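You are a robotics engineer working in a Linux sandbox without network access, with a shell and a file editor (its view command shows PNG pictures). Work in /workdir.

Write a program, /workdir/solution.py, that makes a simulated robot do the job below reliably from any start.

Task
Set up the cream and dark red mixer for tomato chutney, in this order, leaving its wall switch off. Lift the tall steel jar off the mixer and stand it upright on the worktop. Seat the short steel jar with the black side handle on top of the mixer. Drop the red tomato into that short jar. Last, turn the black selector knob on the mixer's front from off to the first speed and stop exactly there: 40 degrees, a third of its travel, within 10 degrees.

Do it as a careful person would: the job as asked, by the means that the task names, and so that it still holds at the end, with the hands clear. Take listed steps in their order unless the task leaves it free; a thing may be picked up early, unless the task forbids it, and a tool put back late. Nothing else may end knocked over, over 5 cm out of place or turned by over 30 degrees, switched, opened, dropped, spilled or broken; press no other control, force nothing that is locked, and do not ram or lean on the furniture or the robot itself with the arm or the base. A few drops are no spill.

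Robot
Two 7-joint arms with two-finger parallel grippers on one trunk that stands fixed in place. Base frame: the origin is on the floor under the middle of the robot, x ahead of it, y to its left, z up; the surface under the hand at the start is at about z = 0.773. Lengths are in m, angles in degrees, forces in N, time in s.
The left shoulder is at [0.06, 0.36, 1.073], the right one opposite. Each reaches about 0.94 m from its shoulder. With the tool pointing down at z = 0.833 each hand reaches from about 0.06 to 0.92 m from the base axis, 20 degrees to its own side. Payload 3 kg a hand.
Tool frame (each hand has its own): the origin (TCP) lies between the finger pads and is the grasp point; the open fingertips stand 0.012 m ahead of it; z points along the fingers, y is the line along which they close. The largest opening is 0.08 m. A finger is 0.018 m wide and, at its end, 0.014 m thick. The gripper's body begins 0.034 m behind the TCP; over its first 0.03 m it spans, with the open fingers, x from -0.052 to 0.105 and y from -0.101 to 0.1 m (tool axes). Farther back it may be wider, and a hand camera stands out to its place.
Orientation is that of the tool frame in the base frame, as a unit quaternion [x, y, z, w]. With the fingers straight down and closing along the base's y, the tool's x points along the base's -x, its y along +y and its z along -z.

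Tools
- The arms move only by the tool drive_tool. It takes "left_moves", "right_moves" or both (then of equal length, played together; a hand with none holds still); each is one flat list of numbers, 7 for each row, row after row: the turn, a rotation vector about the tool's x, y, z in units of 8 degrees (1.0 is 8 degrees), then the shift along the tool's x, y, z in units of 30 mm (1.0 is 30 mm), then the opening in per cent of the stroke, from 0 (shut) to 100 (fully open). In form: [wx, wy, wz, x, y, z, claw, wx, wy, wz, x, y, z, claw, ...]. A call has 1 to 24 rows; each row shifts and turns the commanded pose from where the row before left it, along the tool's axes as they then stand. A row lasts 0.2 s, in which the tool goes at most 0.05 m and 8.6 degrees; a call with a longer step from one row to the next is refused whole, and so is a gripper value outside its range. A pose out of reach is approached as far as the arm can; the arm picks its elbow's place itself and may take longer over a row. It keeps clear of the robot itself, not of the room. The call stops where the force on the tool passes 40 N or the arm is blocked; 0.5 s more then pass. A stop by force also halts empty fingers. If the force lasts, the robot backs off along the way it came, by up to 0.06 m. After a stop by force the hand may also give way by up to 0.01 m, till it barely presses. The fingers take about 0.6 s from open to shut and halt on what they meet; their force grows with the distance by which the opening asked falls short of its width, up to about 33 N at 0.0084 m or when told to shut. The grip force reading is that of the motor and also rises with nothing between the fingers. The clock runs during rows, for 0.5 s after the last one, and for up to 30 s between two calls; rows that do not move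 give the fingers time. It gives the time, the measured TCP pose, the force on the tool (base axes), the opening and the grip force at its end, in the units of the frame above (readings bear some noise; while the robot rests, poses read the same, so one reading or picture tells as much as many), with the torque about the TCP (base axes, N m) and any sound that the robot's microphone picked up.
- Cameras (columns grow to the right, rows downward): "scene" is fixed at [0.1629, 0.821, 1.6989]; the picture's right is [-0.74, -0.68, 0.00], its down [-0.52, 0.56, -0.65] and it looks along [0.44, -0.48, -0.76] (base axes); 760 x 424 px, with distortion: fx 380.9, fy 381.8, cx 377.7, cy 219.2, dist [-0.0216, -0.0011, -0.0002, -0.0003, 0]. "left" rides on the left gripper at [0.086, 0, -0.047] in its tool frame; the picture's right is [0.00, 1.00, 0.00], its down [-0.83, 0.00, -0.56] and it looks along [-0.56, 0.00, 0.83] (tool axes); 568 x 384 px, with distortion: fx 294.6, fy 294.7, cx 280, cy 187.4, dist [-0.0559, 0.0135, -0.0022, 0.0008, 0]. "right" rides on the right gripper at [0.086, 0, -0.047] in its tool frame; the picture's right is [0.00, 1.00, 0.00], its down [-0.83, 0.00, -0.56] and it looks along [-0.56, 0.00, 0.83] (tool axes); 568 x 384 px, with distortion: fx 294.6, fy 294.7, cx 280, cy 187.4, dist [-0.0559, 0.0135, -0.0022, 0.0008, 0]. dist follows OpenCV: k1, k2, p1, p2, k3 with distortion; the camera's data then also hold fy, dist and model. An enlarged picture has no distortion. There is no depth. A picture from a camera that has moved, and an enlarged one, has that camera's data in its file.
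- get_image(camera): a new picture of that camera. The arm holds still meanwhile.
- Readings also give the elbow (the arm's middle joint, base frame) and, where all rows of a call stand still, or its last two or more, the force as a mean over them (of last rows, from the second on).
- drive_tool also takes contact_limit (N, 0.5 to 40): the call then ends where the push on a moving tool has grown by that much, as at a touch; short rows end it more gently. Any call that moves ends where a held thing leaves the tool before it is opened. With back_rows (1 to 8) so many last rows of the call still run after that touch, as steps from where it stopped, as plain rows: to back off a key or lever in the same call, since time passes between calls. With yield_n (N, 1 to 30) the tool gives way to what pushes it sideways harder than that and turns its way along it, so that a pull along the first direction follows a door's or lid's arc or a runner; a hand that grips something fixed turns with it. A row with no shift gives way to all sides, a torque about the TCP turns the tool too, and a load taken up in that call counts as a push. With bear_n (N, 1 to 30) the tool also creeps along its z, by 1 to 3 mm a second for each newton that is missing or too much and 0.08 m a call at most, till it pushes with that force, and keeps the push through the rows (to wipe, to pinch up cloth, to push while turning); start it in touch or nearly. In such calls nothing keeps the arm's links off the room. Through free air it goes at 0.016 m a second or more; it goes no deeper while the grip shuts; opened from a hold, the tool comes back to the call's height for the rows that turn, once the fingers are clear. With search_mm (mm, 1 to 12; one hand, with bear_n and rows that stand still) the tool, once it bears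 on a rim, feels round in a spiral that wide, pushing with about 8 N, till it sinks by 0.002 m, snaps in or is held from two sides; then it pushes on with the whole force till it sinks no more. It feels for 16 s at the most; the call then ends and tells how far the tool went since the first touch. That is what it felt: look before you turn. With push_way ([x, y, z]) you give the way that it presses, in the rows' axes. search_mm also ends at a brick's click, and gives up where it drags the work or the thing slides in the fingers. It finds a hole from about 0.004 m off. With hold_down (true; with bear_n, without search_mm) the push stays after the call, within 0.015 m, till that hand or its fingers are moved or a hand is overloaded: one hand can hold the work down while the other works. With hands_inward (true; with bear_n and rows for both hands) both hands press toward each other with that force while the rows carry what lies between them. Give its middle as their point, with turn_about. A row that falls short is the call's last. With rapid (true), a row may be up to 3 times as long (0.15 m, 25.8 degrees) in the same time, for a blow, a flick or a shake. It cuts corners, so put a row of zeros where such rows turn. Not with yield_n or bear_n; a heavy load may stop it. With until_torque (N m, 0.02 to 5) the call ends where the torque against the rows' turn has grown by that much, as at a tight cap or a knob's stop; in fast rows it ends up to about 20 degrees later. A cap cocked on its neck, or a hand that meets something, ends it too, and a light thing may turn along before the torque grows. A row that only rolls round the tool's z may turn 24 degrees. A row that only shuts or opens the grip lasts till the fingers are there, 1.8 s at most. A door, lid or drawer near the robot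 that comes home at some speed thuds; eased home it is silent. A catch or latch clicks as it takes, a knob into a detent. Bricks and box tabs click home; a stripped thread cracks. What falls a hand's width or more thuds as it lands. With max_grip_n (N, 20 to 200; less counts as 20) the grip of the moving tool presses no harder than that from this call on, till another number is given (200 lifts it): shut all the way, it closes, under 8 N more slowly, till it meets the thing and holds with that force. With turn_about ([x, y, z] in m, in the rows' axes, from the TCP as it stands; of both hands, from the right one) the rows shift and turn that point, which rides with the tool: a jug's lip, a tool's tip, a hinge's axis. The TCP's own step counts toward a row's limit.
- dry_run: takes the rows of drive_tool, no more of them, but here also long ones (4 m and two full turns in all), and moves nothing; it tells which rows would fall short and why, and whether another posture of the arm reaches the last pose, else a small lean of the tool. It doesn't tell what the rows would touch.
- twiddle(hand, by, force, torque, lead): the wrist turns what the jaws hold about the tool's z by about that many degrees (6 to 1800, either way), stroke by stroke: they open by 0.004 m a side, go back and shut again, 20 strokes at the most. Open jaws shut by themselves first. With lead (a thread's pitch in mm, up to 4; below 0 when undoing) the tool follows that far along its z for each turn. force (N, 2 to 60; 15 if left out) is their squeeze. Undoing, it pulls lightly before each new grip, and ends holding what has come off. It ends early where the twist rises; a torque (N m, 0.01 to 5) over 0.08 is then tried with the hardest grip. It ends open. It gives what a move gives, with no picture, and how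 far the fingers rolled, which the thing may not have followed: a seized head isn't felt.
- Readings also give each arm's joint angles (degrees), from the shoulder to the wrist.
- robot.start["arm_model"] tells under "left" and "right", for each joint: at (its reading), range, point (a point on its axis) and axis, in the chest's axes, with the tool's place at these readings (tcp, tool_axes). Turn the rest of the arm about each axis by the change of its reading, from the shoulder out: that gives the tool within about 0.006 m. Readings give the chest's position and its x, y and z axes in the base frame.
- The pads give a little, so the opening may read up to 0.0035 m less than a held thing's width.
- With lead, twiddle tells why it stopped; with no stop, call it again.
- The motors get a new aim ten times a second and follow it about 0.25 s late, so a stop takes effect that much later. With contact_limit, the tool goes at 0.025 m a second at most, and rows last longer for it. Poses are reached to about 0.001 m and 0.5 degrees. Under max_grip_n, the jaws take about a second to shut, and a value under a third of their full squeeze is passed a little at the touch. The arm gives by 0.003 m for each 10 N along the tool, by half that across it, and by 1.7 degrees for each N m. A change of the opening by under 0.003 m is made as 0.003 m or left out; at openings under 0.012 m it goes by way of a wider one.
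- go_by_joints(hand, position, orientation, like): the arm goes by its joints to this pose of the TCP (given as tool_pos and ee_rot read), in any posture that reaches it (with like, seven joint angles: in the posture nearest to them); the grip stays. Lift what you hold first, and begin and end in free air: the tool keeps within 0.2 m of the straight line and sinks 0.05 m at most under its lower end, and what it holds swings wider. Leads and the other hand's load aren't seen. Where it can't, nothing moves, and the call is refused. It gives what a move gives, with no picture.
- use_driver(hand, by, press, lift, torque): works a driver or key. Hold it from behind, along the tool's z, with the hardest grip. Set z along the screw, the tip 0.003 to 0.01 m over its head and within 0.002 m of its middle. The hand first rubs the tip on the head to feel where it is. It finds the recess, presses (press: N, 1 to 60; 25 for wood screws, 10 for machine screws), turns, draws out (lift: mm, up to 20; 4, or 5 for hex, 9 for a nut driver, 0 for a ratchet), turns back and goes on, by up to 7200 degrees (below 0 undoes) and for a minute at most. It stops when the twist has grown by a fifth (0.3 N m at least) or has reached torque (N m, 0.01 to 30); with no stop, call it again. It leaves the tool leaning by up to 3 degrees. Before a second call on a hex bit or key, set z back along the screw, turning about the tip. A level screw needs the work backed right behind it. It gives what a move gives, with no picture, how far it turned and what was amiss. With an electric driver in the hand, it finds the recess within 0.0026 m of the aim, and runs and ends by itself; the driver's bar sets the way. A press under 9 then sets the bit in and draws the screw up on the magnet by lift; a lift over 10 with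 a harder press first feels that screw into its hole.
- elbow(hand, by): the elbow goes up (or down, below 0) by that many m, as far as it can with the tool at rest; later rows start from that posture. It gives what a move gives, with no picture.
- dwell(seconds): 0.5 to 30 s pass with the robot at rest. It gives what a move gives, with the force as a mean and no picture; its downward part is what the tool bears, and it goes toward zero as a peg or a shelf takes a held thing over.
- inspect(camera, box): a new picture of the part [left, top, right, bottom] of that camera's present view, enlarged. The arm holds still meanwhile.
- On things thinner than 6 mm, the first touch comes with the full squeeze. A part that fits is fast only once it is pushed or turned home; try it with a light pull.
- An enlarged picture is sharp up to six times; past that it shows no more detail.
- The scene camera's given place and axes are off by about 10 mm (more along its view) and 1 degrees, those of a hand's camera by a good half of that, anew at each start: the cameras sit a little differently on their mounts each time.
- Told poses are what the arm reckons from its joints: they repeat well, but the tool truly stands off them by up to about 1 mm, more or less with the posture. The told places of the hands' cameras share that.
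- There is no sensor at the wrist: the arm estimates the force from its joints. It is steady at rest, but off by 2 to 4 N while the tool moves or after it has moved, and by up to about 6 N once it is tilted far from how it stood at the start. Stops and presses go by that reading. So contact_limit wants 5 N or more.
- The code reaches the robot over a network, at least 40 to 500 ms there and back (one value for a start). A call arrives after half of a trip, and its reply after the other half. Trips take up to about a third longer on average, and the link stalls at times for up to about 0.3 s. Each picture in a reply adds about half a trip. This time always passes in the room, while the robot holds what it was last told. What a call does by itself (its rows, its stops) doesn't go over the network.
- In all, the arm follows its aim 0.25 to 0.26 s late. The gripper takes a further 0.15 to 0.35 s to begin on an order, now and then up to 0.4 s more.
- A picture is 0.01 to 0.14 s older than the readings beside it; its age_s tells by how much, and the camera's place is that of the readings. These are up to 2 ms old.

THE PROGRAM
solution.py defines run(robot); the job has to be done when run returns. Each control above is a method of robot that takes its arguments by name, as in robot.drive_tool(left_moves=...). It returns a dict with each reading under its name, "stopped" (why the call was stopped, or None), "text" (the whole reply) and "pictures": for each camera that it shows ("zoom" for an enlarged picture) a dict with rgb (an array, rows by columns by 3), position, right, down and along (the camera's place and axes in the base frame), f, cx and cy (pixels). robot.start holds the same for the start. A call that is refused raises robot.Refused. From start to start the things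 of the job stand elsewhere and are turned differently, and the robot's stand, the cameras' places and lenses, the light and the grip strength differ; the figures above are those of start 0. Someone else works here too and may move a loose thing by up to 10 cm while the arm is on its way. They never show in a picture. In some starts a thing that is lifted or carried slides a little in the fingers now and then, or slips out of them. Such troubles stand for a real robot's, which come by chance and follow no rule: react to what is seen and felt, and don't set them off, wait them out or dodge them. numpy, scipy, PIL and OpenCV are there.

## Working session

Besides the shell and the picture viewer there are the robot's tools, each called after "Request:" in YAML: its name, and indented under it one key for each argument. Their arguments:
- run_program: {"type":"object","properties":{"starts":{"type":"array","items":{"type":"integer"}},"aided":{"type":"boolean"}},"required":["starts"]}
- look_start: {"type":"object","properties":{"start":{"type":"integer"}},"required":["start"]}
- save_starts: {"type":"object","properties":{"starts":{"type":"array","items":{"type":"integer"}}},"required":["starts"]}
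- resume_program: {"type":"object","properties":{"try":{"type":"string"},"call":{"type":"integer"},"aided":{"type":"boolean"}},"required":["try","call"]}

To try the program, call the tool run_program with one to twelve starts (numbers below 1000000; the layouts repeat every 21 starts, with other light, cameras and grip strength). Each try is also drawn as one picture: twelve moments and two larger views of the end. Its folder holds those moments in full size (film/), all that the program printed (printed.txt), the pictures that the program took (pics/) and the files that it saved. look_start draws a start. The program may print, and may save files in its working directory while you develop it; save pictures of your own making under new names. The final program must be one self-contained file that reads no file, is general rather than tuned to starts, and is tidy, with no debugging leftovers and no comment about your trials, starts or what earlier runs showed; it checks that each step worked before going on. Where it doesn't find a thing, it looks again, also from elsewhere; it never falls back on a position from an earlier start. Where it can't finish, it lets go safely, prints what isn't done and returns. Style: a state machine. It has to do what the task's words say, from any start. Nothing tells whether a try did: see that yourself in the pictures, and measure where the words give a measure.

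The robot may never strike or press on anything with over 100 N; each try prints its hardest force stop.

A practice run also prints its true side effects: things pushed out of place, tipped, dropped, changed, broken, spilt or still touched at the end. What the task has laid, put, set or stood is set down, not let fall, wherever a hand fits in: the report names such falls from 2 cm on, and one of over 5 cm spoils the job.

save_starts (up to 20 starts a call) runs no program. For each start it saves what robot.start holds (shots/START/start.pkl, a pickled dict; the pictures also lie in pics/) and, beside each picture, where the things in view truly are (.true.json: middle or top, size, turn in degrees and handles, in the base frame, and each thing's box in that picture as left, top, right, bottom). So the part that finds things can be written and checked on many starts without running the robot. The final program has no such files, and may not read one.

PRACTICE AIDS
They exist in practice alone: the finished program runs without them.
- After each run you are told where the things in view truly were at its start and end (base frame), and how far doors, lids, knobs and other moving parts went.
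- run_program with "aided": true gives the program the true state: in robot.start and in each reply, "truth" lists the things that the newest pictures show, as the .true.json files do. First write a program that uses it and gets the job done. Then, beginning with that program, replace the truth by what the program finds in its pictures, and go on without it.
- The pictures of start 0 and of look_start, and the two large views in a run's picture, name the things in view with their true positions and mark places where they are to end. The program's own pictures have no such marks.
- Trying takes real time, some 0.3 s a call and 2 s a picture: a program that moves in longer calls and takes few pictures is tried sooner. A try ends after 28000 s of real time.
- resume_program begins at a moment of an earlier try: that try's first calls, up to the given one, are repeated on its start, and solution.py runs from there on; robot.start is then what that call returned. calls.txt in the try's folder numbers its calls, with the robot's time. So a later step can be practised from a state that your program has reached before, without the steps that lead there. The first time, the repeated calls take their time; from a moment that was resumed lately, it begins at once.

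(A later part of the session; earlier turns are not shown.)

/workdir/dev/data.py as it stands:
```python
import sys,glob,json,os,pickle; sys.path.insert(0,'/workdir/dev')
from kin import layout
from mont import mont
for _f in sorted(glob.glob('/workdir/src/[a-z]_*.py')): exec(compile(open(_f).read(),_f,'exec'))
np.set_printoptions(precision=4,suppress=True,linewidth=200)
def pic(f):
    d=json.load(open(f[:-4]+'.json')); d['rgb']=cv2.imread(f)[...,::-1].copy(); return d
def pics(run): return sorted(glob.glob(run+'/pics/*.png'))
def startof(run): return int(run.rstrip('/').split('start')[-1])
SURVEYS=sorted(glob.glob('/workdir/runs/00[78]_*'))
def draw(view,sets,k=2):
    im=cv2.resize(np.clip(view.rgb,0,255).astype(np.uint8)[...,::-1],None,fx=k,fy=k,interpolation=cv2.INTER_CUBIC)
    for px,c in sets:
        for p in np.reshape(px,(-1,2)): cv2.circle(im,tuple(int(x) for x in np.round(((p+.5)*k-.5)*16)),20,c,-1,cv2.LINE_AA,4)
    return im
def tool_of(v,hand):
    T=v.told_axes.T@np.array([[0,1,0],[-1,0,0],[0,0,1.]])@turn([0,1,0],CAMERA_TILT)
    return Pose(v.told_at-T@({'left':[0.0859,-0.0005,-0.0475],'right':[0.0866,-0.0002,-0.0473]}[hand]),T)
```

```bash
cd /workdir && cat /tmp/ly.py && cat dev/rec.py && cat dev/final.py
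```

```text
from rec import *
import time
ims=[]
for r,rim,seat,yaw in (('058_start223',TALL_RIM,[0.808,-0.375,0.943],-1),('071_start448',TALL_RIM,[0.904,-0.367,0.933],-5),('063_start428',SHORT_RIM,[0.792,-0.234,0.931],-3),
    ('045_start10',TALL_RIM,[0.788,-0.317,0.928],-3),('051_start97',TALL_RIM,[0.808,-0.375,0.943],-1),('070_start457',TALL_RIM,[0.87,-0.362,0.927],-1),('045_start10',SHORT_RIM,[0.788,-0.317,0.928],-3),('070_start457',SHORT_RIM,[0.87,-0.362,0.927],-1)):
    P=[p for p in pics('/workdir/runs/'+r) if 'zoom' not in p][-6:]; V=[View(pic(p),np.zeros(6)) for p in P]
    mixer=upright(np.array(seat)-SEAT_HEIGHT*UP,yaw); t=time.time()
    jar=find_lying_jar(V,rim,mixer@upright([-0.30,0.14,0]),(0.28,0.36)); print(r,LOG[-1],round(time.time()-t,1))
    if jar:
        print('   lid',jar.place([0,0,0.192]))
        for k in (1,4) if rim is TALL_RIM else (3,5):
            v=V[k]; im=draw(v,[(v.project(jar.place(circle(*g,24)[0])),(0,255,0)) for g in (rim,BLACK_FOOT[1],Ring(0.017,0.2))],2)
            ims.append(cv2.resize(cv2.getRectSubPix(im,(340,340),tuple(map(float,2*v.project(jar.place([0,0,.09]))))),(220,220),interpolation=cv2.INTER_AREA))
cv2.imwrite('/tmp/ly.png',np.hstack(ims))
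import builtins
LOG=[]
builtins.trace=lambda *a:LOG.append(a)
from data import *
def load(run):
    run=run if run.startswith('/') else '/workdir/runs/'+run
    R=pickle.load(open(run+'/rec.pkl','rb')); P=pics(run)[-len(R):]; assert len(P)==len(R),(len(P),len(R))
    out=[]
    for i,(r,f) in enumerate(zip(R,P)):
        r=SimpleNamespace(**r); r.i=i; r.file=f; r.run=os.path.basename(run); r.tool=Pose(*r.tool); r.T={t['name']:t for t in r.truth or []}
        r.mixer,_,r.tall,r.short,r.tomato=[None if t is None else Pose(*t) for t in r.things]
        r.plan=r.plan and SimpleNamespace(**{k:Pose(*v) for k,v in r.plan.items()})
        r.view=(lambda r=r:View(dict(r.cam,rgb=cv2.imread(r.file)[...,::-1].copy()),r.mount)); out.append(r)
    return out
def runs(pat): return [d for d in sorted(glob.glob('/workdir/runs/'+pat)) if os.path.exists(d+'/rec.pkl')]
import glob,re,sys
s=''.join(open(p).read() for p in sorted(glob.glob('/workdir/src/[a-h]_*.py')))
s=s.replace(' as refusal:',':')
s=''.join(l for l in s.splitlines(True) if not l.strip().startswith('trace('))
open(sys.argv[1],'w').write(s)
for i,l in enumerate(s.splitlines()):
    if len(l)>120: print(i+1,len(l),l)
```

```bash
cd /workdir && cat src/a_base.py src/e_room.py src/f_arm.py
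```

```text
"""Sets up the mixer for tomato chutney.

A state machine (Job) takes the tall jar off the mixer, seats the short jar, drops the tomato in and
turns the knob to the first speed. One arm works at a time, and things are found with that arm's camera,
which is calibrated against the mixer and the fingers. After each step and after each setback the mixer
and the worktop are looked at afresh, and what is seen there decides what comes next.

Lengths are in metres and angles in degrees, unless it is said otherwise.
"""

import copy
from collections import namedtuple
from types import SimpleNamespace

import cv2
import numpy as np
from scipy import ndimage
from scipy.optimize import least_squares
from scipy.spatial.transform import Rotation

UP = np.array([0.0, 0.0, 1.0])
ROUGH_WORKTOP = 0.773
STROKE = 0.08
CAMERA_AT = np.array([0.086, 0.0, -0.047])
CAMERA_TILT = 34.2


# ---------------------------------------------------------------- geometry

def turn(axis, degrees):
    """Rotation matrices about a unit axis; axes and angles broadcast."""
    vector = np.radians(degrees)[..., None] * np.asarray(axis, float)
    matrix = Rotation.from_rotvec(vector.reshape(-1, 3)).as_matrix()
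    return matrix.reshape(vector.shape + (3,))


def attitude(heading, pitch, roll=0.0):
    """Tool axes for fingers that point `pitch` below level; at roll 180 the camera is on top."""
    return turn(UP, heading) @ turn([0, 1, 0], np.add(pitch, 90.0)) @ turn(UP, roll)


def level(heading):
    angle = np.radians(heading)
    return np.stack([np.cos(angle), np.sin(angle), 0 * angle], -1)


def bearing(vector):
    return np.degrees(np.arctan2(vector[..., 1], vector[..., 0]))


def wrap(degrees):
    return (degrees + 180.0) % 360.0 - 180.0


def norm(vector):
    return np.linalg.norm(vector, axis=-1)


def unit(vector):
    return vector / np.maximum(norm(vector), 1e-9)[..., None]


def rotation_vector(matrix):
    return Rotation.from_matrix(np.array(matrix).reshape(-1, 3, 3)).as_rotvec().reshape(matrix.shape[:-1])


def combinations(*axes):
    return [grid.ravel() for grid in np.meshgrid(*axes, indexing="ij")]


def span(half, step):
    return step * np.arange(-round(half / step), round(half / step) + 1)


def vectors(x, y, z):
    return np.stack(np.broadcast_arrays(x, y, z), -1).astype(float)


class Pose:
    """An origin and three axes (as columns); both may be stacks of many."""

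    def __init__(self, origin, axes):
        shape = np.broadcast_shapes(np.shape(origin)[:-1], np.shape(axes)[:-2])
        self.origin = np.broadcast_to(np.asarray(origin, float), shape + (3,))
        self.axes = np.broadcast_to(axes, shape + (3, 3))

    def __getitem__(self, index):
        return Pose(self.origin[index], self.axes[index])

    def __matmul__(self, other):
        return Pose(self.place(other.origin), self.axes @ other.axes)

    @property
    def heading(self):
        return bearing(self.axes[..., 0])

    @property
    def tilt(self):
        return np.degrees(np.arccos(np.clip(self.axes[..., 2, 2], -1.0, 1.0)))

    def place(self, local):
        return self.origin + np.einsum("...ij,...j->...i", self.axes, np.asarray(local, float))

    def local(self, points):
        return np.einsum("...ji,...j->...i", self.axes, points - self.origin)

    def inverse(self):
        return Pose(self.local(np.zeros(3)), np.swapaxes(self.axes, -1, -2))

    def shifted(self, shift):
        return Pose(self.origin + shift, self.axes)

    def raised(self, height):
        return self.shifted(vectors(0.0, 0.0, height))

    def turned(self, rotation, pivot):
        return Pose(pivot, rotation) @ self.shifted(-pivot)

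    def towards(self, other, part):
        twist = np.degrees(rotation_vector(other.axes @ np.swapaxes(self.axes, -1, -2)))
        return Pose(self.origin + part * (other.origin - self.origin),
                    turn(unit(twist), part * norm(twist)) @ self.axes)


def upright(foot, heading=0.0):
    return Pose(foot, turn(UP, heading))


def viewing_pose(target, distance, heading, dip, roll):
    """The tool pose whose camera looks at `target` from `distance` away, `dip` below level."""
    camera = attitude(heading, dip, roll)
    axes = camera @ turn([0, 1, 0], CAMERA_TILT)
    return Pose(target - np.asarray(distance)[..., None] * camera[..., 2] - axes @ CAMERA_AT, axes)


# ---------------------------------------------------------------- arm model

class Chain:
    """Kinematics of one arm, for many postures at once (radians)."""

    def __init__(self, start, hand):
        model = start["arm_model"][hand]
        chest, origin = np.array(start["chest axes"]), np.array(start["chest position"])
        self.zero = np.radians(model["at"])
        self.low, self.high = np.radians(model["range"]).T
        self.points = np.array(model["point"]) @ chest + origin
        self.axes = unit(np.array(model["axis"]) @ chest)
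        self.tcp = np.array(model["tcp"]) @ chest + origin
        self.tool = (np.array(model["tool_axes"]) @ chest).T
        self.shoulder = self.points[0]

    def forward(self, q):
        """The tool's pose, and a point and the axis of each joint."""
        steps = turn(self.axes, np.degrees(q - self.zero))
        spin, shift = np.broadcast_to(np.eye(3), q.shape[:-1] + (3, 3)), 0.0
        points, axes = [], []
        for i, point in enumerate(self.points):
            points.append(spin @ point + shift)
            axes.append(spin @ self.axes[i])
            spin = spin @ steps[..., i, :, :]
            shift = points[-1] - spin @ point
        return Pose(spin @ self.tcp + shift, spin @ self.tool), np.stack(points, -2), np.stack(axes, -2)

    def approach(self, q, goal, rounds, tidy=0.0):
        """Least joint motion towards the poses; `tidy` also draws the elbow upright."""
        for _ in range(rounds):
            tool, points, spins = self.forward(q)
            twist = rotation_vector(goal.axes @ np.swapaxes(tool.axes, -1, -2))
            error = np.concatenate([goal.origin - tool.origin, 0.2 * twist], -1)
            columns = np.concatenate([np.cross(spins, tool.origin[..., None, :] - points), 0.2 * spins], -1)
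            jacobian = np.swapaxes(columns, -1, -2)
            wish = -tidy * q * [0, 0, 1, 0, 0, 0, 0]
            rest = error[..., None] - jacobian @ wish[..., None]
            step = wish + (columns @ np.linalg.solve(jacobian @ columns + 1e-4 * np.eye(6), rest))[..., 0]
            step /= np.maximum(1.0, np.abs(step).max(-1, keepdims=True) / 0.5)
            q = np.clip(q + step, self.low, self.high)
        return q, norm(error)

    def ease(self, q, error=0.0):
        """Degrees left to the nearest joint stop, straight elbow or straight wrist."""
        room = np.degrees(np.minimum(q - self.low, self.high - q).min(-1))
        room = np.minimum(room, np.degrees(q[..., 3]) - 27.0)
        room = np.minimum(room, np.degrees(q[..., 5]))
        return np.where(error < 0.002, room, -90.0)

    def solve(self, goal):
        """The easiest elbow-up posture for each pose, and its ease."""
        q = np.zeros((3,) + goal.origin.shape[:-1] + (7,)) + np.radians([0.0, 10, 0, 100, 0, 70, 0])
        q[..., 0] = self.axes[0, 2] * np.radians(bearing(goal.origin - self.shoulder))
        q.T[6] = np.radians([-170.0, -70.0, 30.0])
        q, _ = self.approach(q, goal, 14, tidy=0.7)
        q, error = self.approach(q, goal, 4)
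        ease = self.ease(q, error)
        return np.choose(ease.argmax(0)[..., None], q), ease.max(0)

    def follow(self, path):
        """Postures along a list of poses, and the least ease on the way."""
        q, ease = self.solve(path[0])
        postures = []
        for goal in path:
            q, error = self.approach(q, goal, 4)
            postures.append(q)
            ease = np.minimum(ease, self.ease(q, error))
        return np.array(postures), ease


# ---------------------------------------------------------------- what stands on the worktop

CELL = 0.01
GRID_X, GRID_Y, GRID_Z = np.arange(-0.70, 0.20, CELL), np.arange(-0.62, 0.66, CELL), np.arange(0.0, 0.83, CELL)
GRID = vectors(GRID_X[:, None], GRID_Y, 0.0)
LAYERS = np.r_[-0.78, -0.4, -0.2, -0.12, -0.06, 0.0, np.arange(0.02, 0.39, 0.012)]


def texture(view):
    """Local contrast of a hand camera's picture; NaN where the open fingers show."""
    contrast = np.tanh((blur(view.shade, 1.3) - blur(view.shade, 6.0)) / 0.15)
    columns, rows = ((np.arange(view.size[k]) - view.middle[k]) / view.focal[k] for k in (0, 1))
    contrast[(rows[:, None] > 0.30) & (np.abs(columns) > 0.28)] = np.nan
    return contrast


def sweep(view, views, textures, worktop):
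    """Heights above the worktop of what `view` shows, at a third of its size; NaN where unsure."""
    columns, rows = np.meshgrid(np.arange(1, view.size[0], 3), np.arange(1, view.size[1], 3))
    rays = view.rays(np.stack([columns, rows], -1)).reshape(rows.shape + (3,))
    own, agreement = textures[view][rows, columns], []
    for height in LAYERS:
        points = view.at + rays * (worktop + height - view.at[2]) / np.minimum(rays[..., 2:], -0.1)
        matches = []
        for other in (other for other in views if other is not view):
            seen = cv2.remap(textures[other], other.project(points).astype(np.float32), None,
                             cv2.INTER_LINEAR, borderValue=np.nan)
            blind = np.isnan(seen + own)
            a, b = np.where(blind, 0, seen), np.where(blind, 0, own)
            match = 2 * blur(a * b, 2.0) / (blur(a * a + b * b, 2.0) + 0.004)
            matches.append(np.where(blur(blind.astype(np.float32), 1.4) > 0.1, 0, match))
        agreement.append(np.sort(matches, 0)[-2:].mean(0))
    return np.where(np.max(agreement, 0) > 0.65, LAYERS[np.argmax(agreement, 0)], np.nan).astype(np.float32)


def relief(views, mixer):
    """On the grid: how high things stand, and where there is worktop."""
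    textures = {view: texture(view) for view in views}
    on, through = np.zeros((2, len(LAYERS)) + GRID.shape[:2])
    for view in views:
        heights = sweep(view, views, textures, mixer.origin[2])
        for k in np.flatnonzero(LAYERS >= 0):
            pixels = (view.project(mixer.place(GRID + LAYERS[k] * UP)) - 1.0) / 3.0
            seen = cv2.remap(heights, pixels.astype(np.float32), None, cv2.INTER_NEAREST, borderValue=np.nan)
            on[k] += np.abs(seen - LAYERS[k]) < 0.013
            through[k] += seen < LAYERS[k] - 0.013
    solid = (on >= 2) & (on > through)
    pieces, _ = ndimage.label(solid & (LAYERS > 0.025)[:, None, None], np.ones((3, 3, 3)))
    sizeable = (pieces > 0) & (np.bincount(pieces.ravel())[pieces] >= 20)
    heights = (sizeable * (LAYERS - 0.008)[:, None, None]).max(0)
    level_top = np.pad(solid[LAYERS == 0][0] | (heights > 0), 8)
    level_top = ndimage.binary_closing(ndimage.binary_opening(level_top, iterations=2), iterations=5)
    return heights, ndimage.binary_fill_holes(level_top)[8:-8, 8:-8]


# Things of known shape as upright cylinders: x in the thing's own axes, radius, height.
MIXER_SHAPE = [(0.0, 0.104, 0.05), (0.0, 0.094, 0.11), (0.0, 0.083, 0.16), (0.0, 0.068, COLLAR_TOP)]
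KNOB_SHAPE = [(-0.105, 0.024, 0.09)]
TALL_SHAPE = [(0.0, 0.071, 0.19), (0.0, 0.018, 0.213), (0.095, 0.025, 0.165)]
HANDLE_SHAPE = [(0.068, 0.012, 0.096), (0.092, 0.013, 0.096)]
SHORT_SHAPE = [(0.0, 0.055, 0.107)] + HANDLE_SHAPE
TOMATO_SHAPE = [(0.0, 0.028, 0.046)]

# Boxes in the mixer's axes that the arms keep out of, since the survey may miss what is thin, dark or overhead.
KEEP_OUT = {"wall": ((0.145, -1.0, -1.0), (1.0, 1.0, 1.0)),
            "shelf": ((-0.05, -1.0, 0.815), (1.0, 1.0, 1.0)),
            "hood": ((-0.33, -1.0, 0.815), (1.0, -0.2, 1.0)),
            "hob": ((-0.36, -1.0, -1.0), (1.0, -0.21, 0.09)),
            "pots": ((-0.435, -1.0, -1.0), (1.0, -0.295, 0.30)),
            "pot handles": ((-0.435, -1.0, 0.2), (-0.32, -0.235, 0.30)),
            "near utensils": ((-0.135, 0.275, -1.0), (1.0, 1.0, 0.19)),
            "far utensils": ((-0.30, 0.425, -1.0), (1.0, 1.0, 0.21))}


def posts(shape, pose):
    """A shape's cylinders where `pose` puts them, each as the middle of its top and its radius."""
    return [(pose.place([x, 0.0, height]), radius) for x, radius, height in shape] if pose else []


def post_distance(points, top, radius):
    beside, above = norm((points - top)[..., :2]) - radius, (points - top)[..., 2]
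    return np.hypot(np.maximum(beside, 0), np.maximum(above, 0)) + np.minimum(np.maximum(beside, above), 0)


class Room:
    """Distances to what stands round the mixer: a relief of the clutter, and posts for the known things."""

    def __init__(self, mixer, heights=np.zeros(GRID.shape[:2])):
        self.frame, self.posts = mixer, []
        cells = vectors(GRID_X[:, None, None], GRID_Y[:, None], GRID_Z)
        solid = GRID_Z <= heights[..., None] + 0.004
        for low, high in KEEP_OUT.values():
            solid |= ((cells > low) & (cells < high)).all(-1)
        self.field = ndimage.distance_transform_edt(~solid, CELL)

    def plus(self, *more):
        room = copy.copy(self)
        room.posts = sum(more, self.posts)
        return room

    def distance(self, points):
        cells = (self.frame.local(points) - [GRID_X[0], GRID_Y[0], 0.0]) / CELL
        distance = ndimage.map_coordinates(self.field, np.moveaxis(cells, -1, 0), order=1, mode="nearest")
        for post in self.posts:
            distance = np.minimum(distance, post_distance(points, *post))
        return distance


def clutter(heights, mixer, known):
    """A relief without the known things, slimmed by the margin that stereo matching adds."""
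    heights = ndimage.grey_erosion(heights, footprint=ndimage.generate_binary_structure(2, 1))
    for top, radius in known:
        near = norm((mixer.place(GRID) - top)[..., :2]) < radius + 0.032
        height = mixer.local(top)[2]
        heights = np.where(near & (heights < min(height + 0.03, 1.4 * height)), 0.0, heights)
    return heights


# ---------------------------------------------------------------- moving an arm

class Setback(Exception):
    """A step did not go as planned."""


class Crowded(Setback):
    """The arm has no room for a step."""


# Balls that cover the hand in the tool's axes: x, y, z, radius, the clearance wanted, the way that the jaws move it.
HAND_BALLS = np.array(
    [(0.0, side * 0.007, 0.003, 0.011, 0.008, side) for side in (-1, 1)]
    + [(0.0, side * 0.013, -0.02, 0.014, 0.008, side) for side in (-1, 1)]
    + [(0.0, y, z, radius, 0.02, 0) for y in span(0.078, 0.039) for z, radius in ((-0.058, 0.025), (-0.085, 0.03))]
    + [(-0.028, 0.0, -0.062, 0.024, 0.02, 0), (0.048, 0.0, -0.065, 0.025, 0.02, 0), (0.084, 0.0, -0.06, 0.027, 0.02, 0)]
    + [(0.0, 0.0, z, 0.056, 0.035, 0) for z in (-0.135, -0.185, -0.235)])
RADII = np.r_[HAND_BALLS[:, 3], 0.065, 0.065, 0.08, 0.08, 0.09]
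WANTED = np.r_[HAND_BALLS[:, 4], np.full(5, 0.04)]


class Arm:
    """One arm with its gripper and camera."""

    def __init__(self, robot, hand):
        self.robot, self.hand, self.side = robot, hand, 1.0 if hand == "left" else -1.0
        self.chain, self.mount = Chain(robot.start, hand), np.zeros(6)
        self.note(robot.start)
        self.aim, self.opening = self.pose, min(self.width, STROKE)
        self.parked = self.lookout(60.0, 0.36)

    def note(self, reply):
        def reading(name):
            return reply[self.hand + "_" + name]

        self.pose = Pose(reading("tool_pos"), Rotation.from_quat(reading("ee_rot")).as_matrix())
        self.posture = np.radians(reading("joint angles"))
        self.width, self.squeeze = reading("width"), reading("grip_force")
        return reply

    @property
    def holding(self):
        return self.width > 0.001 and self.squeeze > 1.0

    def bearing(self, point):
        return bearing(point - self.chain.shoulder)

    def lookout(self, outward, distance):
        """A pose high over the worktop, turned by `outward` degrees towards the arm's own side."""
        heading = self.side * outward
        return Pose(self.chain.shoulder + distance * level(heading) + 0.23 * UP, attitude(heading, 85.0))

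    def balls(self, postures, opening):
        """Middles of the balls that cover hand, wrist and forearm."""
        tool, points, axes = self.chain.forward(postures)
        hand = HAND_BALLS[:, :3] + vectors(0.0, 0.5 * opening * HAND_BALLS[:, 5], 0.0)
        hand = tool.origin[..., None, :] + hand @ np.swapaxes(tool.axes, -1, -2)
        elbow, wrist, across = points[..., 3, :], points[..., 5, :], 0.05 * axes[..., 5, :]
        arm = [wrist + across, wrist - across] + [wrist + part * (elbow - wrist) for part in (0.3, 0.65, 1.0)]
        return np.concatenate([hand, np.stack(arm, -2)], -2)

    def drive(self, steps, **options):
        rows = [float(x) for step in steps for x in (*step, 100.0 * self.opening / STROKE)]
        return self.note(self.robot.drive_tool(**{self.hand + "_moves": rows}, **options))

    def glide(self, goal, pace, **options):
        """Eases along a straight line at up to `pace` metres a row; tells why it stopped short, if it did."""
        start = self.aim
        shift, twist = goal.origin - start.origin, np.degrees(rotation_vector(start.axes.T @ goal.axes))
        count = int(1.6 * max(norm(shift) / pace, norm(twist) / min(2.0 + 150.0 * pace, 8.0))) + 1
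        calls = -(-count // 24)
        ramp = 0.5 - 0.5 * np.cos(np.linspace(0.0, np.pi, -(-count // calls) + 1))
        for call in range(calls):
            parts = (call + ramp) / calls
            reply = self.drive([(b - a) * np.r_[twist / 8.0, shift @ start.towards(goal, a).axes / 0.03]
                                for a, b in zip(parts, parts[1:])], **options)
            if "out of reach" in reply["text"]:
                self.aim = self.pose
                raise Crowded("a pose was out of reach")
            if reply["stopped"]:
                part = (self.pose.origin - start.origin) @ shift / max(shift @ shift, 1e-9)
                self.aim = start.towards(goal, part) if norm(shift) > 0.005 else self.pose
                false_alarm = "left the tool" in reply["stopped"] and self.holding
                return self.glide(goal, pace, **options) if false_alarm else reply["stopped"]
        self.aim = goal
        return None

    def move(self, *goals, pace=0.03):
        for goal in goals:
            if self.glide(goal, pace):
                raise Setback("a move was stopped")

    def feel(self, goal):
        """Creeps towards a pose and tells whether it met something; a touch counts once it is felt twice."""
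        touch = None
        for _ in range(6):
            stopped = self.glide(goal, 0.005, contact_limit=6.0)
            if not stopped:
                return False
            if "was asked" not in stopped:
                raise Setback("a careful move was stopped")
            if touch is not None and norm(self.pose.origin - touch) < 0.004:
                break
            touch = self.pose.origin
            self.move(self.aim.shifted(0.003 * unit(self.aim.origin - goal.origin)))
        return True

    def creep(self, goal):
        """Creeps to a pose where nothing should be in the way."""
        if self.feel(goal) and norm(self.pose.origin - goal.origin) > 0.005:
            raise Crowded("the hand met something on its way")

    def rise(self, height):
        """Goes straight up by that much, or as far as the arm reaches."""
        goals = self.aim.raised(np.linspace(0.0, height, 12))
        ease = self.chain.ease(*self.chain.approach(np.tile(self.posture, (12, 1)), goals, 8))
        self.move(goals[int(np.cumprod(ease[1:] > 0).sum())])

    def travel(self, goal, room, *detours):
        """Takes the empty hand to a pose by its joints, directly if that is clear, else by a detour."""
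        end, ease = self.chain.solve(goal)
        if ease < 0:
            raise Crowded("a pose was out of reach")
        halfway = self.chain.forward(0.5 * (self.posture + end))[0]
        for detour in (None, *map(halfway.raised, (0.05, -0.05, 0.12, -0.12)), *detours):
            stops = [(detour, self.chain.solve(detour)[0]), (goal, end)] if detour else [(goal, end)]
            corners = [self.posture] + [posture for _, posture in stops]
            way = np.concatenate([np.linspace(a, b, 16)[1:] for a, b in zip(corners, corners[1:])])
            margins = ((room.distance(self.balls(way, self.opening)) - RADII) / np.maximum(WANTED, 0.025)).min(1)
            trace("travel", len(stops), margins.min(), ease)
            if margins.min() < min(1.0, margins[0] - 0.2, margins[-1] - 0.2):
                continue
            try:
                for stop in stops:
                    self.swing(*stop)
                return
            except self.robot.Refused as refusal:
                trace("refused", refusal)
                continue
        raise Crowded("no clear way was found")

    def swing(self, goal, posture):
        reply = self.note(self.robot.go_by_joints(
            hand=self.hand, position=goal.origin.tolist(), like=np.degrees(posture).tolist(),
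            orientation=Rotation.from_matrix(np.array(goal.axes)).as_quat().tolist()))
        self.aim = self.pose if reply["stopped"] else goal
        if reply["stopped"]:
            raise Setback("a move was stopped")

    def set_jaws(self, opening):
        if abs(opening - self.opening) > 0.001:
            self.opening = opening
            self.drive(np.zeros((2, 6)))

    def grip_softly(self, width):
        """Holds a soft thing of about that width with some 12 N.

        Jaws that come to rest just inside a thing take it for rigid and press hard, so they go to
        the full depth in one step.
        """
        self.set_jaws(width + 0.008)
        self.set_jaws(width - 0.0078)
        trace("squeeze", self.opening, self.width, self.squeeze)
        if self.squeeze < 3.0:
            raise Crowded("the grip missed")

    def look(self):
        return View(self.robot.get_image(camera=self.hand)["pictures"][self.hand], self.mount)

    def enlarge(self, view, middle, radius):
        pixel, half = view.project(middle), radius * view.scale(middle)
        if not view.inside(pixel):
            raise Setback("a thing was out of sight")
        box = np.clip([pixel - half, pixel + half], 0, view.size).astype(int).ravel().tolist()
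        return View(self.robot.inspect(camera=self.hand, box=box)["pictures"]["zoom"], self.mount)
```

```bash
cd /workdir && cat src/g_plan.py src/h_job.py
```

```text
# ---------------------------------------------------------------- choosing grips and ways

LID_OPENING, RIM_OPENING, TOMATO_OPENING, KNOB_OPENING = 0.06, 0.03, 0.072, 0.055
FIRST_SPEED = 40.0


def comfort(margin):
    """A steep penalty for a margin near zero that fades out beyond one."""
    return -np.exp(-2.5 * np.maximum(margin, -4.0))


class Plans:
    """Candidate ways for the tool, given as named stacks of poses and rated for reach and clearance."""

    def __init__(self, arm, room, opening, liking, **poses):
        self.poses, self.opening = poses, opening
        keys = list(poses.values())
        path = [a.towards(b, part) for a, b in zip(keys, keys[1:]) for part in (0.0, 0.5)] + keys[-1:]
        postures, ease = arm.chain.follow(path)
        self.balls = arm.balls(postures, opening)
        margins = ((room.distance(self.balls) - RADII) / WANTED).min(0)
        fingers, rest = margins[:, :4].min(1), margins[:, 4:].min(1)
        self.merit = comfort(ease / 25.0) + comfort(fingers) + comfort(rest) + liking
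        self.possible = (ease > 0.0) & (np.minimum(fingers, rest) > -0.25) & (liking > -3.0)
        trace(self.__dict__.update(dev=np.c_[ease, fingers, rest, liking + 0 * ease]) or "plans")

    def rated(self, failures):
        """The merits of the ways that are possible, less a penalty for grips like those that have failed."""
        grips, merit = self.poses["grip"], self.merit
        for grip, penalty in failures:
            unlike = norm(rotation_vector(grips.axes @ grip.axes.T)) + 30.0 * norm(grips.origin - grip.origin)
            merit = merit - penalty * np.exp(-3.0 * unlike ** 2)
        return np.where(self.possible, merit, -np.inf)

    def best(self, what, failures):
        index = self.rated(failures).argmax()
        trace("plan", what, len(self.merit), self.merit[index], self.dev[index, 0], self.dev[index, 2], self.dev[index, 1], [(name, (pose[index].tilt - 90).round(), bearing(pose[index].axes[:, 1]).round()) for name, pose in self.poses.items() if name in ('grip', 'place')])
        if not self.possible[index]:
            raise Crowded("there is no way to " + what)
        return SimpleNamespace(opening=self.opening, **{name: pose[index] for name, pose in self.poses.items()})

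    def merit_beside(self, jars):
        """By how much the best merit changes with the tall jar at each of many places."""
        merits = []
        for index in np.argsort(-self.merit)[:150]:
            balls = self.balls[:, index, :, None]
            distance = np.min([post_distance(balls, *post) for post in posts(TALL_SHAPE, jars)], (0, 1))
            merits.append(self.merit[index] + comfort(((distance.T - RADII) / (WANTED + 0.02)).min(1)))
        return np.max(merits, 0) - self.merit.max()


def carry_margin(room, shape, start, end):
    """How well the underside of a load clears the room on a straight way."""
    feet = joined([circle(radius + 0.01, 0.0, 8)[0] + [x, 0.0, 0.0]] for x, radius, _ in shape)[0]
    return np.min([room.distance(start.towards(end, part)[:, None].place(feet)).min(1)
                   for part in np.linspace(0.0, 1.0, 12)], 0) / 0.03


def free_spots(room, worktop):
    """Places where the tall jar would stand clear of the worktop's edge and of other things."""
    inland = ndimage.distance_transform_edt(worktop, CELL) > 0.085
    spots = room.frame.place(GRID[::2, ::2][(inland & (np.abs(GRID[..., 1]) < 0.33))[::2, ::2]])
    return spots[room.distance(spots + 0.1 * UP) > 0.085]


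def tall_jar_plans(arm, room, jar, spots, later):
    """Ways to lift the tall jar by its lid's knob to one of the spots, leaving room for the `later` plans."""
    if not len(spots):
        raise Crowded("no free spot was found on the worktop")
    swings = span(45, 15)
    spot, swing = combinations(np.arange(len(spots)), swings)
    ends = upright(spots[spot], jar.heading + arm.bearing(spots[spot]) - arm.bearing(jar.origin) + swing)
    liking = sum(plans.merit_beside(ends) for plans in later) - 0.0005 * np.abs(swing)
    for x, radius, _ in TALL_SHAPE:
        girth = ends[:, None].place(circle(radius, 0.04, 12)[0] + [x, 0.0, 0.0])
        liking = liking + comfort((room.distance(girth).min(1) - 0.012) / 0.02)
    liking = liking - 0.15 * norm(ends.origin - jar.origin)
    ranking = np.arange(len(spots)) * len(swings) + liking.reshape(len(spots), -1).argmax(1)
    ranking = ranking[np.argsort(-liking[ranking])]
    end, pitch, skew = combinations(ranking[:80], np.arange(35.0, 86.0, 10.0), [-20.0, 0.0, 20.0])
    height = LID_DOME + 0.012 * np.sin(np.radians(pitch)) + 0.009 * np.cos(np.radians(pitch))
    grip = Pose(jar.raised(height).origin, attitude(arm.bearing(jar.origin) + skew, pitch, 180.0))
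    rise = max(room.frame.origin[2] + COLLAR_TOP + 0.035 - jar.origin[2], 0.05)
    over = ends[end].raised(jar.origin[2] + rise - ends.origin[0, 2])
    liking = (liking[end] + 0.002 * np.minimum(pitch - 70.0, 0.0)
              + comfort(carry_margin(room, TALL_SHAPE, jar.raised(rise), over)))
    return Plans(arm, room, LID_OPENING, liking, entry=grip.raised(rise), grip=grip, lift=grip.raised(rise),
                 over=over @ jar.inverse() @ grip, place=ends[end] @ jar.inverse() @ grip)


def short_jar_plans(arm, room, jar, seat):
    """Ways to pinch the short jar's wall beside the hand and to carry it onto the seat."""
    pitch, skew, side, end_skew, height = combinations(
        np.arange(50.0, 81.0, 5.0), span(90, 15), [-1.0, 1.0], span(40, 20), [0.07, 0.12])
    heading = arm.bearing(jar.origin) + skew - jar.heading
    depth = 0.037 * np.sin(np.radians(pitch)) - 0.019 * np.cos(np.radians(pitch)) - 0.005
    held = Pose(WALL_RADIUS * level(heading + 90.0 * side) + vectors(0, 0, SHORT_RIM.height - depth),
                attitude(heading, pitch, 180.0))
    seated = upright(seat, arm.bearing(seat) + end_skew - heading)
    lifted = upright(jar.origin, jar.heading).raised(seat[2] + height - jar.origin[2])
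    from_handle = np.minimum(np.abs(bearing(held.origin)) - 35.0, np.abs(bearing(held.place(CAMERA_AT))) - 50.0)
    liking = (comfort(from_handle / 20.0) + 12.0 * (np.minimum(depth, 0.027) - 0.027) - 0.3 * height
              + comfort(carry_margin(room, SHORT_SHAPE, lifted, seated.raised(0.06))))
    # Over the seat the jar waits a little aside, so that its black foot shows against the mixer.
    grip, aside = jar @ held, 0.025 * level(bearing(held.place(CAMERA_AT)))
    return Plans(arm, room, RIM_OPENING, liking, entry=(lifted @ held).raised(0.03), grip=grip, lift=lifted @ held,
                 over=seated.raised(0.06) @ held.shifted(aside), place=seated @ held)


def tomato_plans(arm, room, tomato, mouth):
    """Ways to take the tomato round its middle and to bring it into the mouth of the seated jar."""
    pitch, skew, roll, end_pitch, end_roll = combinations(
        np.arange(50.0, 121.0, 10.0), span(90, 30), np.arange(-60.0, 181.0, 30.0), [55.0, 65.0, 80.0], [0.0, 165.0])
    middle = tomato.origin + (TOMATO_MIDDLE + 0.001) * UP
    grip = Pose(middle, attitude(arm.bearing(middle) + skew, pitch, arm.side * roll))
    place = Pose(mouth - 0.003 * UP, attitude(arm.bearing(mouth), end_pitch, arm.side * end_roll))
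    lift = grip.raised(place.origin[:, 2] + 0.065 - grip.origin[:, 2])
    slant = np.abs(grip.axes[:, 2, 1])
    liking = -0.003 * (np.abs(pitch - 90.0) + 85.0 - end_pitch) - 0.5 * slant - 0.001 * np.abs(roll - end_roll)
    return Plans(arm, room, TOMATO_OPENING, liking,
                 entry=lift, grip=grip, lift=lift, over=place.raised(0.065), place=place)


def knob_plans(arm, room, mixer, by):
    """Ways to take the knob between the fingers, from the front and above, and to turn it `by` degrees."""
    pitch, lean = combinations(np.arange(45.0, 76.0, 5.0), span(20, 5))
    knob, axis = mixer.place(KNOB), mixer.axes[:, 0]
    grip = Pose(knob, turn(axis, lean - 0.5 * by) @ attitude(mixer.heading, pitch))
    turned = grip.turned(turn(axis, by), knob)
    near, clear = (pose.shifted(-0.06 * pose.axes[..., 2]) for pose in (grip, turned))
    return Plans(arm, room, KNOB_OPENING, -0.003 * np.abs(pitch - 58.0) - 0.002 * np.abs(lean),
                 entry=near.raised(0.2), near=near, grip=grip, turned=turned, clear=clear, leave=clear.raised(0.2))


# ---------------------------------------------------------------- the job

STEPS = ("stand the tall jar on the worktop", "seat the short jar on the mixer",
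         "drop the tomato into the short jar", "turn the knob to the first speed")
SURVEY_LANE = vectors([-0.39, -0.32, -0.40, -0.32, -0.40, -0.32], [-0.17, -0.12, -0.05, 0.03, 0.11, 0.19], 0.0)
MOST_ATTEMPTS, MOST_DETOURS, ATTEMPTS_PER_CALIBRATION = 14, 5, 5


class Job:
    """The state machine. Each state is a method that returns the next state, or None at the end."""

    def __init__(self, robot):
        self.robot = robot
        self.arm, self.other = Arm(robot, "right"), Arm(robot, "left")
        self.mixer = self.room = self.worktop = None
        self.tall_jar = self.short_jar = self.tomato = None
        self.done, self.tall_jar_set_down = [False] * len(STEPS), False
        self.plan, self.loaded, self.knob = None, False, 0.0
        self.attempts, self.detours = 0, 0
        self.last_grip, self.failures = None, []

    def run(self):
        state = self.find_mixer
        while state:
            trace("STATE", state.__name__)
            try:
                state = state()
            except (Setback, self.robot.Refused) as setback:
                print("Setback in %s: %s" % (state.__name__, setback))
                trace("SETBACK", setback)
                self.attempts += 1
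                if self.last_grip:
                    self.failures.append((self.last_grip, 1.5 if isinstance(setback, Crowded) else 0.15))
                state = self.recover if self.attempts < MOST_ATTEMPTS + 3 else None
        for step, done in zip(STEPS, self.done):
            if not done:
                print("Not done: " + step)

    # -- what the states share

    @property
    def seat(self):
        return self.mixer.raised(SEAT_HEIGHT)

    @property
    def subjects(self):
        """What each step handles, as far as it has been found."""
        return self.tall_jar, self.short_jar, self.tomato, self.mixer

    def on_mixer(self, thing):
        return thing is not None and self.mixer.local(thing.origin)[2] > 0.5 * SEAT_HEIGHT

    def things(self):
        return [(MIXER_SHAPE, self.mixer), (KNOB_SHAPE, self.mixer), (TALL_SHAPE, self.tall_jar),
                (SHORT_SHAPE, self.short_jar), (TOMATO_SHAPE, self.tomato)]

    def room_without(self, *shapes):
        other_arm = [(foot + UP, 0.13) for foot in (self.other.chain.shoulder, self.other.parked.origin)]
        return self.room.plus(other_arm, *(posts(shape, pose) for shape, pose in self.things() if shape not in shapes))

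    def other_handed(self):
        """The job as it would be with the other arm at work."""
        job = copy.copy(self)
        job.arm, job.other = self.other, self.arm
        return job

    def go(self, goal):
        arm, aloft = self.arm, self.mixer.place([-0.3, 0.0, 0.46])
        detours = [Pose(aloft, attitude(arm.bearing(aloft), 80.0, arm.side * roll)) for roll in (90.0, 0.0, 170.0)]
        arm.travel(goal, self.room_without(), goal.raised(0.15), *detours)

    def look_from(self, target, distance, dip, roll):
        """Takes a picture of `target`, at a flatter dip where the arm doesn't reach the one asked for."""
        arm = self.arm
        poses = viewing_pose(target, distance, arm.bearing(target), dip - np.arange(0.0, 21.0, 4.0), arm.side * roll)
        arm.set_jaws(STROKE)
        self.go(poses[np.argmax(arm.chain.solve(poses)[1] > 5.0)])
        return arm.look()

    def plans(self, step, *ignored):
        """The candidate ways for a step, as if the things of the `ignored` shapes were not there."""
        arm = self.arm
        if step == 0:
            later = [self.plans(each, TALL_SHAPE) for each in (1, 2, 3) if self.subjects[each] and not self.done[each]]
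            room = self.room_without(TALL_SHAPE)
            return tall_jar_plans(arm, room, self.tall_jar, free_spots(room, self.worktop), later)
        if step == 1:
            return short_jar_plans(arm, self.room_without(SHORT_SHAPE, *ignored), self.short_jar, self.seat.origin)
        room = self.room_without(SHORT_SHAPE, TOMATO_SHAPE, KNOB_SHAPE, *ignored)
        seated = self.short_jar if self.done[1] else None
        if step == 2:
            room = room.plus(posts(KNOB_SHAPE, self.mixer), posts(HANDLE_SHAPE[1:], seated))
            return tomato_plans(arm, room, self.tomato, (seated or self.seat).place(SHORT_RIM.height * UP))
        return knob_plans(arm, room.plus(posts(SHORT_SHAPE, seated)), self.mixer, FIRST_SPEED - self.knob)

    def begin(self, step):
        """Picks a way for a step and takes the open hand to where it starts."""
        plan = self.plans(step).best(STEPS[step], self.failures)
        self.last_grip = plan.grip
        self.go(plan.entry)
        self.plan = plan
        self.arm.set_jaws(plan.opening)
        return plan

    def take_hold(self, least, most):
        self.arm.set_jaws(0.0)
        if not least <= self.arm.width <= most:
            raise Setback("the grip missed")

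    def carry(self, *poses, pace=0.03):
        self.loaded = True
        self.arm.move(*poses, pace=pace)
        if not self.arm.holding:
            raise Setback("the load was lost")

    def set_down(self, pose, slack):
        """Lowers the load onto what bears it, and tells how far over `pose` that was."""
        if not self.arm.feel(pose.raised(-slack)):
            raise Setback("the load met nothing to stand on")
        self.arm.move(self.arm.aim.raised(0.001))
        return self.arm.pose.origin[2] - pose.origin[2]

    def let_go(self, opening, rise):
        self.arm.set_jaws(opening)
        self.plan, self.loaded = None, False
        self.arm.move(self.arm.aim.raised(0.03), pace=0.008)
        self.arm.rise(rise - 0.03)

    # -- states that look

    def find_mixer(self):
        """Looks for the mixer with both hands' cameras, from elsewhere at each attempt, and picks the nearer arm."""
        arms = self.arm, self.other
        for arm in arms if self.attempts else ():
            lookout = arm.lookout(25.0 * (self.attempts % 3) - 15.0, 0.44)
            arm.swing(lookout, arm.chain.solve(lookout)[0])
        self.mixer = find_mixer([arm.look() for arm in arms])
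        if self.mixer is None:
            raise Setback("the mixer was not seen")
        self.room, self.tall_jar = Room(self.mixer, np.full(GRID.shape[:2], 0.33)), self.tall_jar or self.seat
        self.arm, self.other = sorted(arms, key=lambda arm: norm(self.mixer.origin - arm.chain.shoulder))
        return self.park_other_arm

    def calibrate(self):
        """Measures the mixer's pose and how the working arm's camera sits."""
        views, sightings = [], []
        for distance, dip, roll in ((0.41, 39.0, 0.0), (0.42, 55.0, 80.0), (0.45, 64.0, 160.0)):
            views.append(self.look_from(self.mixer.place([-0.03, 0.0, 0.18]), distance, dip, roll))
            close_up = self.arm.enlarge(views[-1], self.mixer.place([-0.05, 0.0, 0.12]), 0.10)
            sightings.append(sight_mixer(close_up, self.mixer))
        sightings, fingers = [s for s in sightings if s], sight_fingers(views, self.arm.pose)
        if len(sightings) < 2:
            raise Setback("the mixer was not seen clearly")
        for width in (30.0, 5.0, 1.0):
            self.mixer = fit_mixer(sightings, self.mixer, width, self.arm.mount, fingers)
        trace("mixer", self.mixer.origin, self.mixer.heading, len(sightings), len(fingers), self.arm.mount)
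        return self.inspect_mixer

    def inspect_mixer(self):
        """Finds out what is on the mixer."""
        views = [self.look_from(self.seat.place([0.0, 0.0, 0.09]), 0.33, dip, 172.0) for dip in (86.0, 71.0)]
        tall, short = find_on_mixer(views, TALL_RIM, self.mixer), None
        if tall is None:
            foot = find_on_mixer(views, SHORT_RIM, self.mixer)
            guess = self.seat.raised(0.012) if foot is None else upright(foot)
            short = fit_standing_jar(views, guess, 0.02, 0.01, 8.0)
        self.done[1] = short is not None and norm(short.origin - self.seat.origin) < SEAT_PLAY and short.tilt < 5.0
        self.done[2] = self.done[1] and tomato_in_jar(views[0], short.origin)
        trace("on mixer", tall, self.done, short and (self.seat.local(short.origin), short.tilt))
        if tall is not None or self.on_mixer(self.tall_jar):
            self.tall_jar = None if tall is None else upright(tall, self.mixer.heading)
        self.short_jar = short and short @ upright(np.zeros(3), find_handle(views, short.origin))
        return self.survey

    def survey(self):
        """Finds out what stands on the worktop."""
        shift = 0.02 * level(120.0 * self.attempts) * (self.attempts > 0)
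        views = [self.look_from(self.mixer.place(station + shift), 0.55, 90.0, 172.0) for station in SURVEY_LANE]
        front, reach = self.mixer @ upright([-0.32, 0.14, 0.0]), (0.24, 0.34)
        if not self.on_mixer(self.tall_jar):
            foot = find_ring(views, TALL_RIM, front, reach)
            self.tall_jar = None if foot is None else upright(foot, self.tall_jar.heading if self.tall_jar else 0.0)
        self.done[0] = self.tall_jar_set_down and self.tall_jar is not None and not self.on_mixer(self.tall_jar)
        if not self.on_mixer(self.short_jar):
            foot = find_ring(views, SHORT_RIM, front, reach)
            self.short_jar = None if foot is None else upright(foot, find_handle(views, foot))
        middle = None if self.done[2] else find_tomato(views, self.mixer.origin[2])
        self.tomato = None if middle is None else upright(middle - TOMATO_MIDDLE * UP)
        heights, self.worktop = relief(views, self.mixer)
        known = [post for thing in self.things() for post in posts(*thing)]
        self.room = Room(self.mixer, clutter(heights, self.mixer, known))
        trace("survey", self.done, [None if p is None else (self.mixer.local(p.origin), p.heading) for p in (self.tall_jar, self.short_jar, self.tomato)])
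        return self.choose_step

    # -- states that decide

    def choose_step(self):
        """Takes the next step, unless the other arm, or the tall jar stood elsewhere, would make it much easier."""
        step = self.done.index(False)
        if self.subjects[step] is None:
            raise Setback("nothing was found to " + STEPS[step])
        states = self.take_tall_jar, self.take_short_jar, self.take_tomato, self.turn_knob
        merits = {states[step]: self.plans(step).rated(self.failures).max()}
        if merits[states[step]] < -1.0 and self.detours < MOST_DETOURS:
            merits[self.change_arms] = self.other_handed().plans(step).rated(self.failures).max() - 0.6
            if step > 0:
                merits[self.take_tall_jar] = self.plans(step, TALL_SHAPE).rated(self.failures).max() - 0.9
        trace("options", {state.__name__: round(merit, 2) for state, merit in merits.items()})
        state = max(merits, key=merits.get)
        self.detours += state != states[step]
        return state

    def change_arms(self):
        self.arm, self.other = self.other, self.arm
        return self.park_other_arm

    # -- states that act

    def park_other_arm(self):
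        self.other_handed().go(self.other.parked)
        return self.inspect_mixer if self.arm.mount.any() else self.calibrate

    def take_tall_jar(self):
        plan = self.begin(0)
        self.arm.creep(plan.grip)
        self.take_hold(0.015, 0.045)
        self.done[0] = self.tall_jar_set_down = False
        self.carry(plan.lift, pace=0.012)
        return self.stand_tall_jar

    def stand_tall_jar(self):
        plan = self.plan
        self.carry(plan.over)
        height = self.set_down(plan.place, 0.012)
        trace("tall jar down", height)
        if height > 0.018:
            raise Setback("something is under the tall jar")
        self.tall_jar, self.tall_jar_set_down = plan.place @ plan.grip.inverse() @ self.tall_jar, True
        self.let_go(plan.opening, 0.15)
        return self.inspect_mixer

    def take_short_jar(self):
        arm, plan = self.arm, self.begin(1)
        for hover in (0.12, 0.05):
            arm.creep(plan.grip.raised(hover))
            seen = fit_standing_jar([arm.look()], self.short_jar, 0.006)
            if seen is None or norm(seen.origin - self.short_jar.origin) > 0.015:
                raise Setback("the short jar is no longer where it was")
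            shift = seen.origin - self.short_jar.origin
            plan.grip, self.short_jar = plan.grip.shifted(shift), self.short_jar.shifted(shift)
        arm.creep(plan.grip)
        self.take_hold(0.001, 0.012)
        self.carry(plan.grip.raised(0.03), pace=0.01)
        self.carry(plan.lift)
        return self.seat_short_jar

    def seat_short_jar(self):
        arm, plan = self.arm, self.plan
        held = plan.grip.inverse() @ self.short_jar
        waiting = self.seat.raised(0.06).origin
        aside = (plan.over @ held).origin - waiting
        self.carry(plan.over)

        def measure(views):
            jar = fit_held_jar(views, arm.pose, arm.pose @ held)
            if jar is None:
                raise Setback("the short jar is not in the fingers")
            trace("held", self.seat.local(jar.origin), jar.tilt, jar.heading, "moved", held.origin - arm.pose.local(jar.origin))
            return jar

        for nudge in [np.zeros(3)] * 2 + list(0.004 * level(bearing(aside) + np.array([180.0, 0.0, 90.0, 270.0]))):
            views, heading = [], (arm.pose @ held).heading
            for part in (1.4, 1.0):
                self.carry(upright(waiting + part * aside, heading) @ held.inverse(), pace=0.01)
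                views.append(arm.look())
                held = arm.pose.inverse() @ measure(views)
            seated = upright(self.seat.origin + nudge, heading)
            self.carry(seated.raised(0.036) @ held.inverse(), pace=0.01)
            height = self.set_down(seated @ held.inverse(), 0.012)
            trace("short jar down", height)
            if height < 0.01 and measure([arm.look()]).tilt < 7.0:
                self.short_jar = seated
                self.let_go(0.024, 0.09)
                return self.inspect_mixer
            self.carry(arm.aim.raised(0.06 - height), pace=0.01)
        raise Setback("the short jar does not go into its seat")

    def take_tomato(self):
        arm, plan = self.arm, self.begin(2)
        middle, widths = self.tomato.origin + TOMATO_MIDDLE * UP, []
        for hover in (0.10, 0.05):
            arm.creep(plan.grip.raised(hover))
            view = arm.look()
            balls = [ball for ball in red_balls(view, self.mixer.origin[2]) if norm(ball[0] - middle) < 0.015]
            if not balls:
                raise Setback("the tomato is no longer where it was")
            seen, girth = balls[0]
            ray = unit(seen - view.at)
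            shift = np.cross(ray, np.cross(seen - middle, ray))
            trace("tomato off by", seen - middle, shift)
            plan.grip, middle = plan.grip.shifted(shift), middle + shift
            widths.append(np.ptp(girth @ plan.grip.axes[:, 1]))
        excess = np.mean(widths) - 2.0 * TOMATO_RADIUS
        if excess < -0.0035 - 0.0004 * self.attempts:
            raise Crowded("the tomato is too flat on this side")
        arm.creep(plan.grip)
        arm.grip_softly(2.0 * TOMATO_RADIUS + 0.5 * max(excess, -0.0015))
        self.carry(plan.grip.raised(0.03), pace=0.01)
        self.carry(plan.lift)
        return self.drop_tomato

    def drop_tomato(self):
        arm, plan = self.arm, self.plan
        self.carry(plan.over)
        if arm.feel(plan.place) and norm(arm.pose.origin - plan.place.origin) > 0.012:
            raise Setback("the tomato met the jar's rim")
        self.tomato = None
        self.let_go(arm.opening + 0.0125, 0.08)
        return self.inspect_mixer

    def turn_knob(self):
        arm = self.arm

        def read():
            angle = read_knob(arm.enlarge(arm.look(), self.mixer.place(KNOB_FACE), 0.03), self.mixer)
            trace("knob at", angle)
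            if angle is None:
                raise Setback("the knob's mark was not seen")
            return angle

        plan = self.begin(3)
        arm.creep(plan.near)
        expected, self.knob = self.knob, read()
        if abs(self.knob - expected) < 5.0:
            arm.creep(plan.grip)
            self.take_hold(0.025, 0.045)
            arm.move(plan.turned, pace=0.005)
            arm.set_jaws(plan.opening)
            arm.move(plan.clear, pace=0.01)
            self.knob = read()
        if abs(self.knob - FIRST_SPEED) > 6.0:
            raise Setback("the knob stands at %.0f degrees" % self.knob)
        self.let_go(plan.opening, 0.2)
        self.done[3] = True
        return None

    def recover(self):
        """Puts back what the hand still holds, lets go, draws the hand clear and looks afresh."""
        arm, plan = self.arm, self.plan
        if plan and self.loaded and arm.holding:
            aloft = arm.aim.raised(max(plan.lift.origin[2] - arm.aim.origin[2], 0.0))
            arm.move(aloft, plan.lift, plan.grip.raised(0.04), pace=0.02)
            arm.feel(plan.grip)
        if plan:
            self.let_go(plan.opening, max(plan.entry.origin[2] - arm.aim.origin[2], 0.08))
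        if self.attempts >= MOST_ATTEMPTS:
            return None
        if not arm.mount.any():
            return self.find_mixer
        return self.inspect_mixer if self.attempts % ATTEMPTS_PER_CALIBRATION else self.calibrate


def run(robot):
    Job(robot).run()
```

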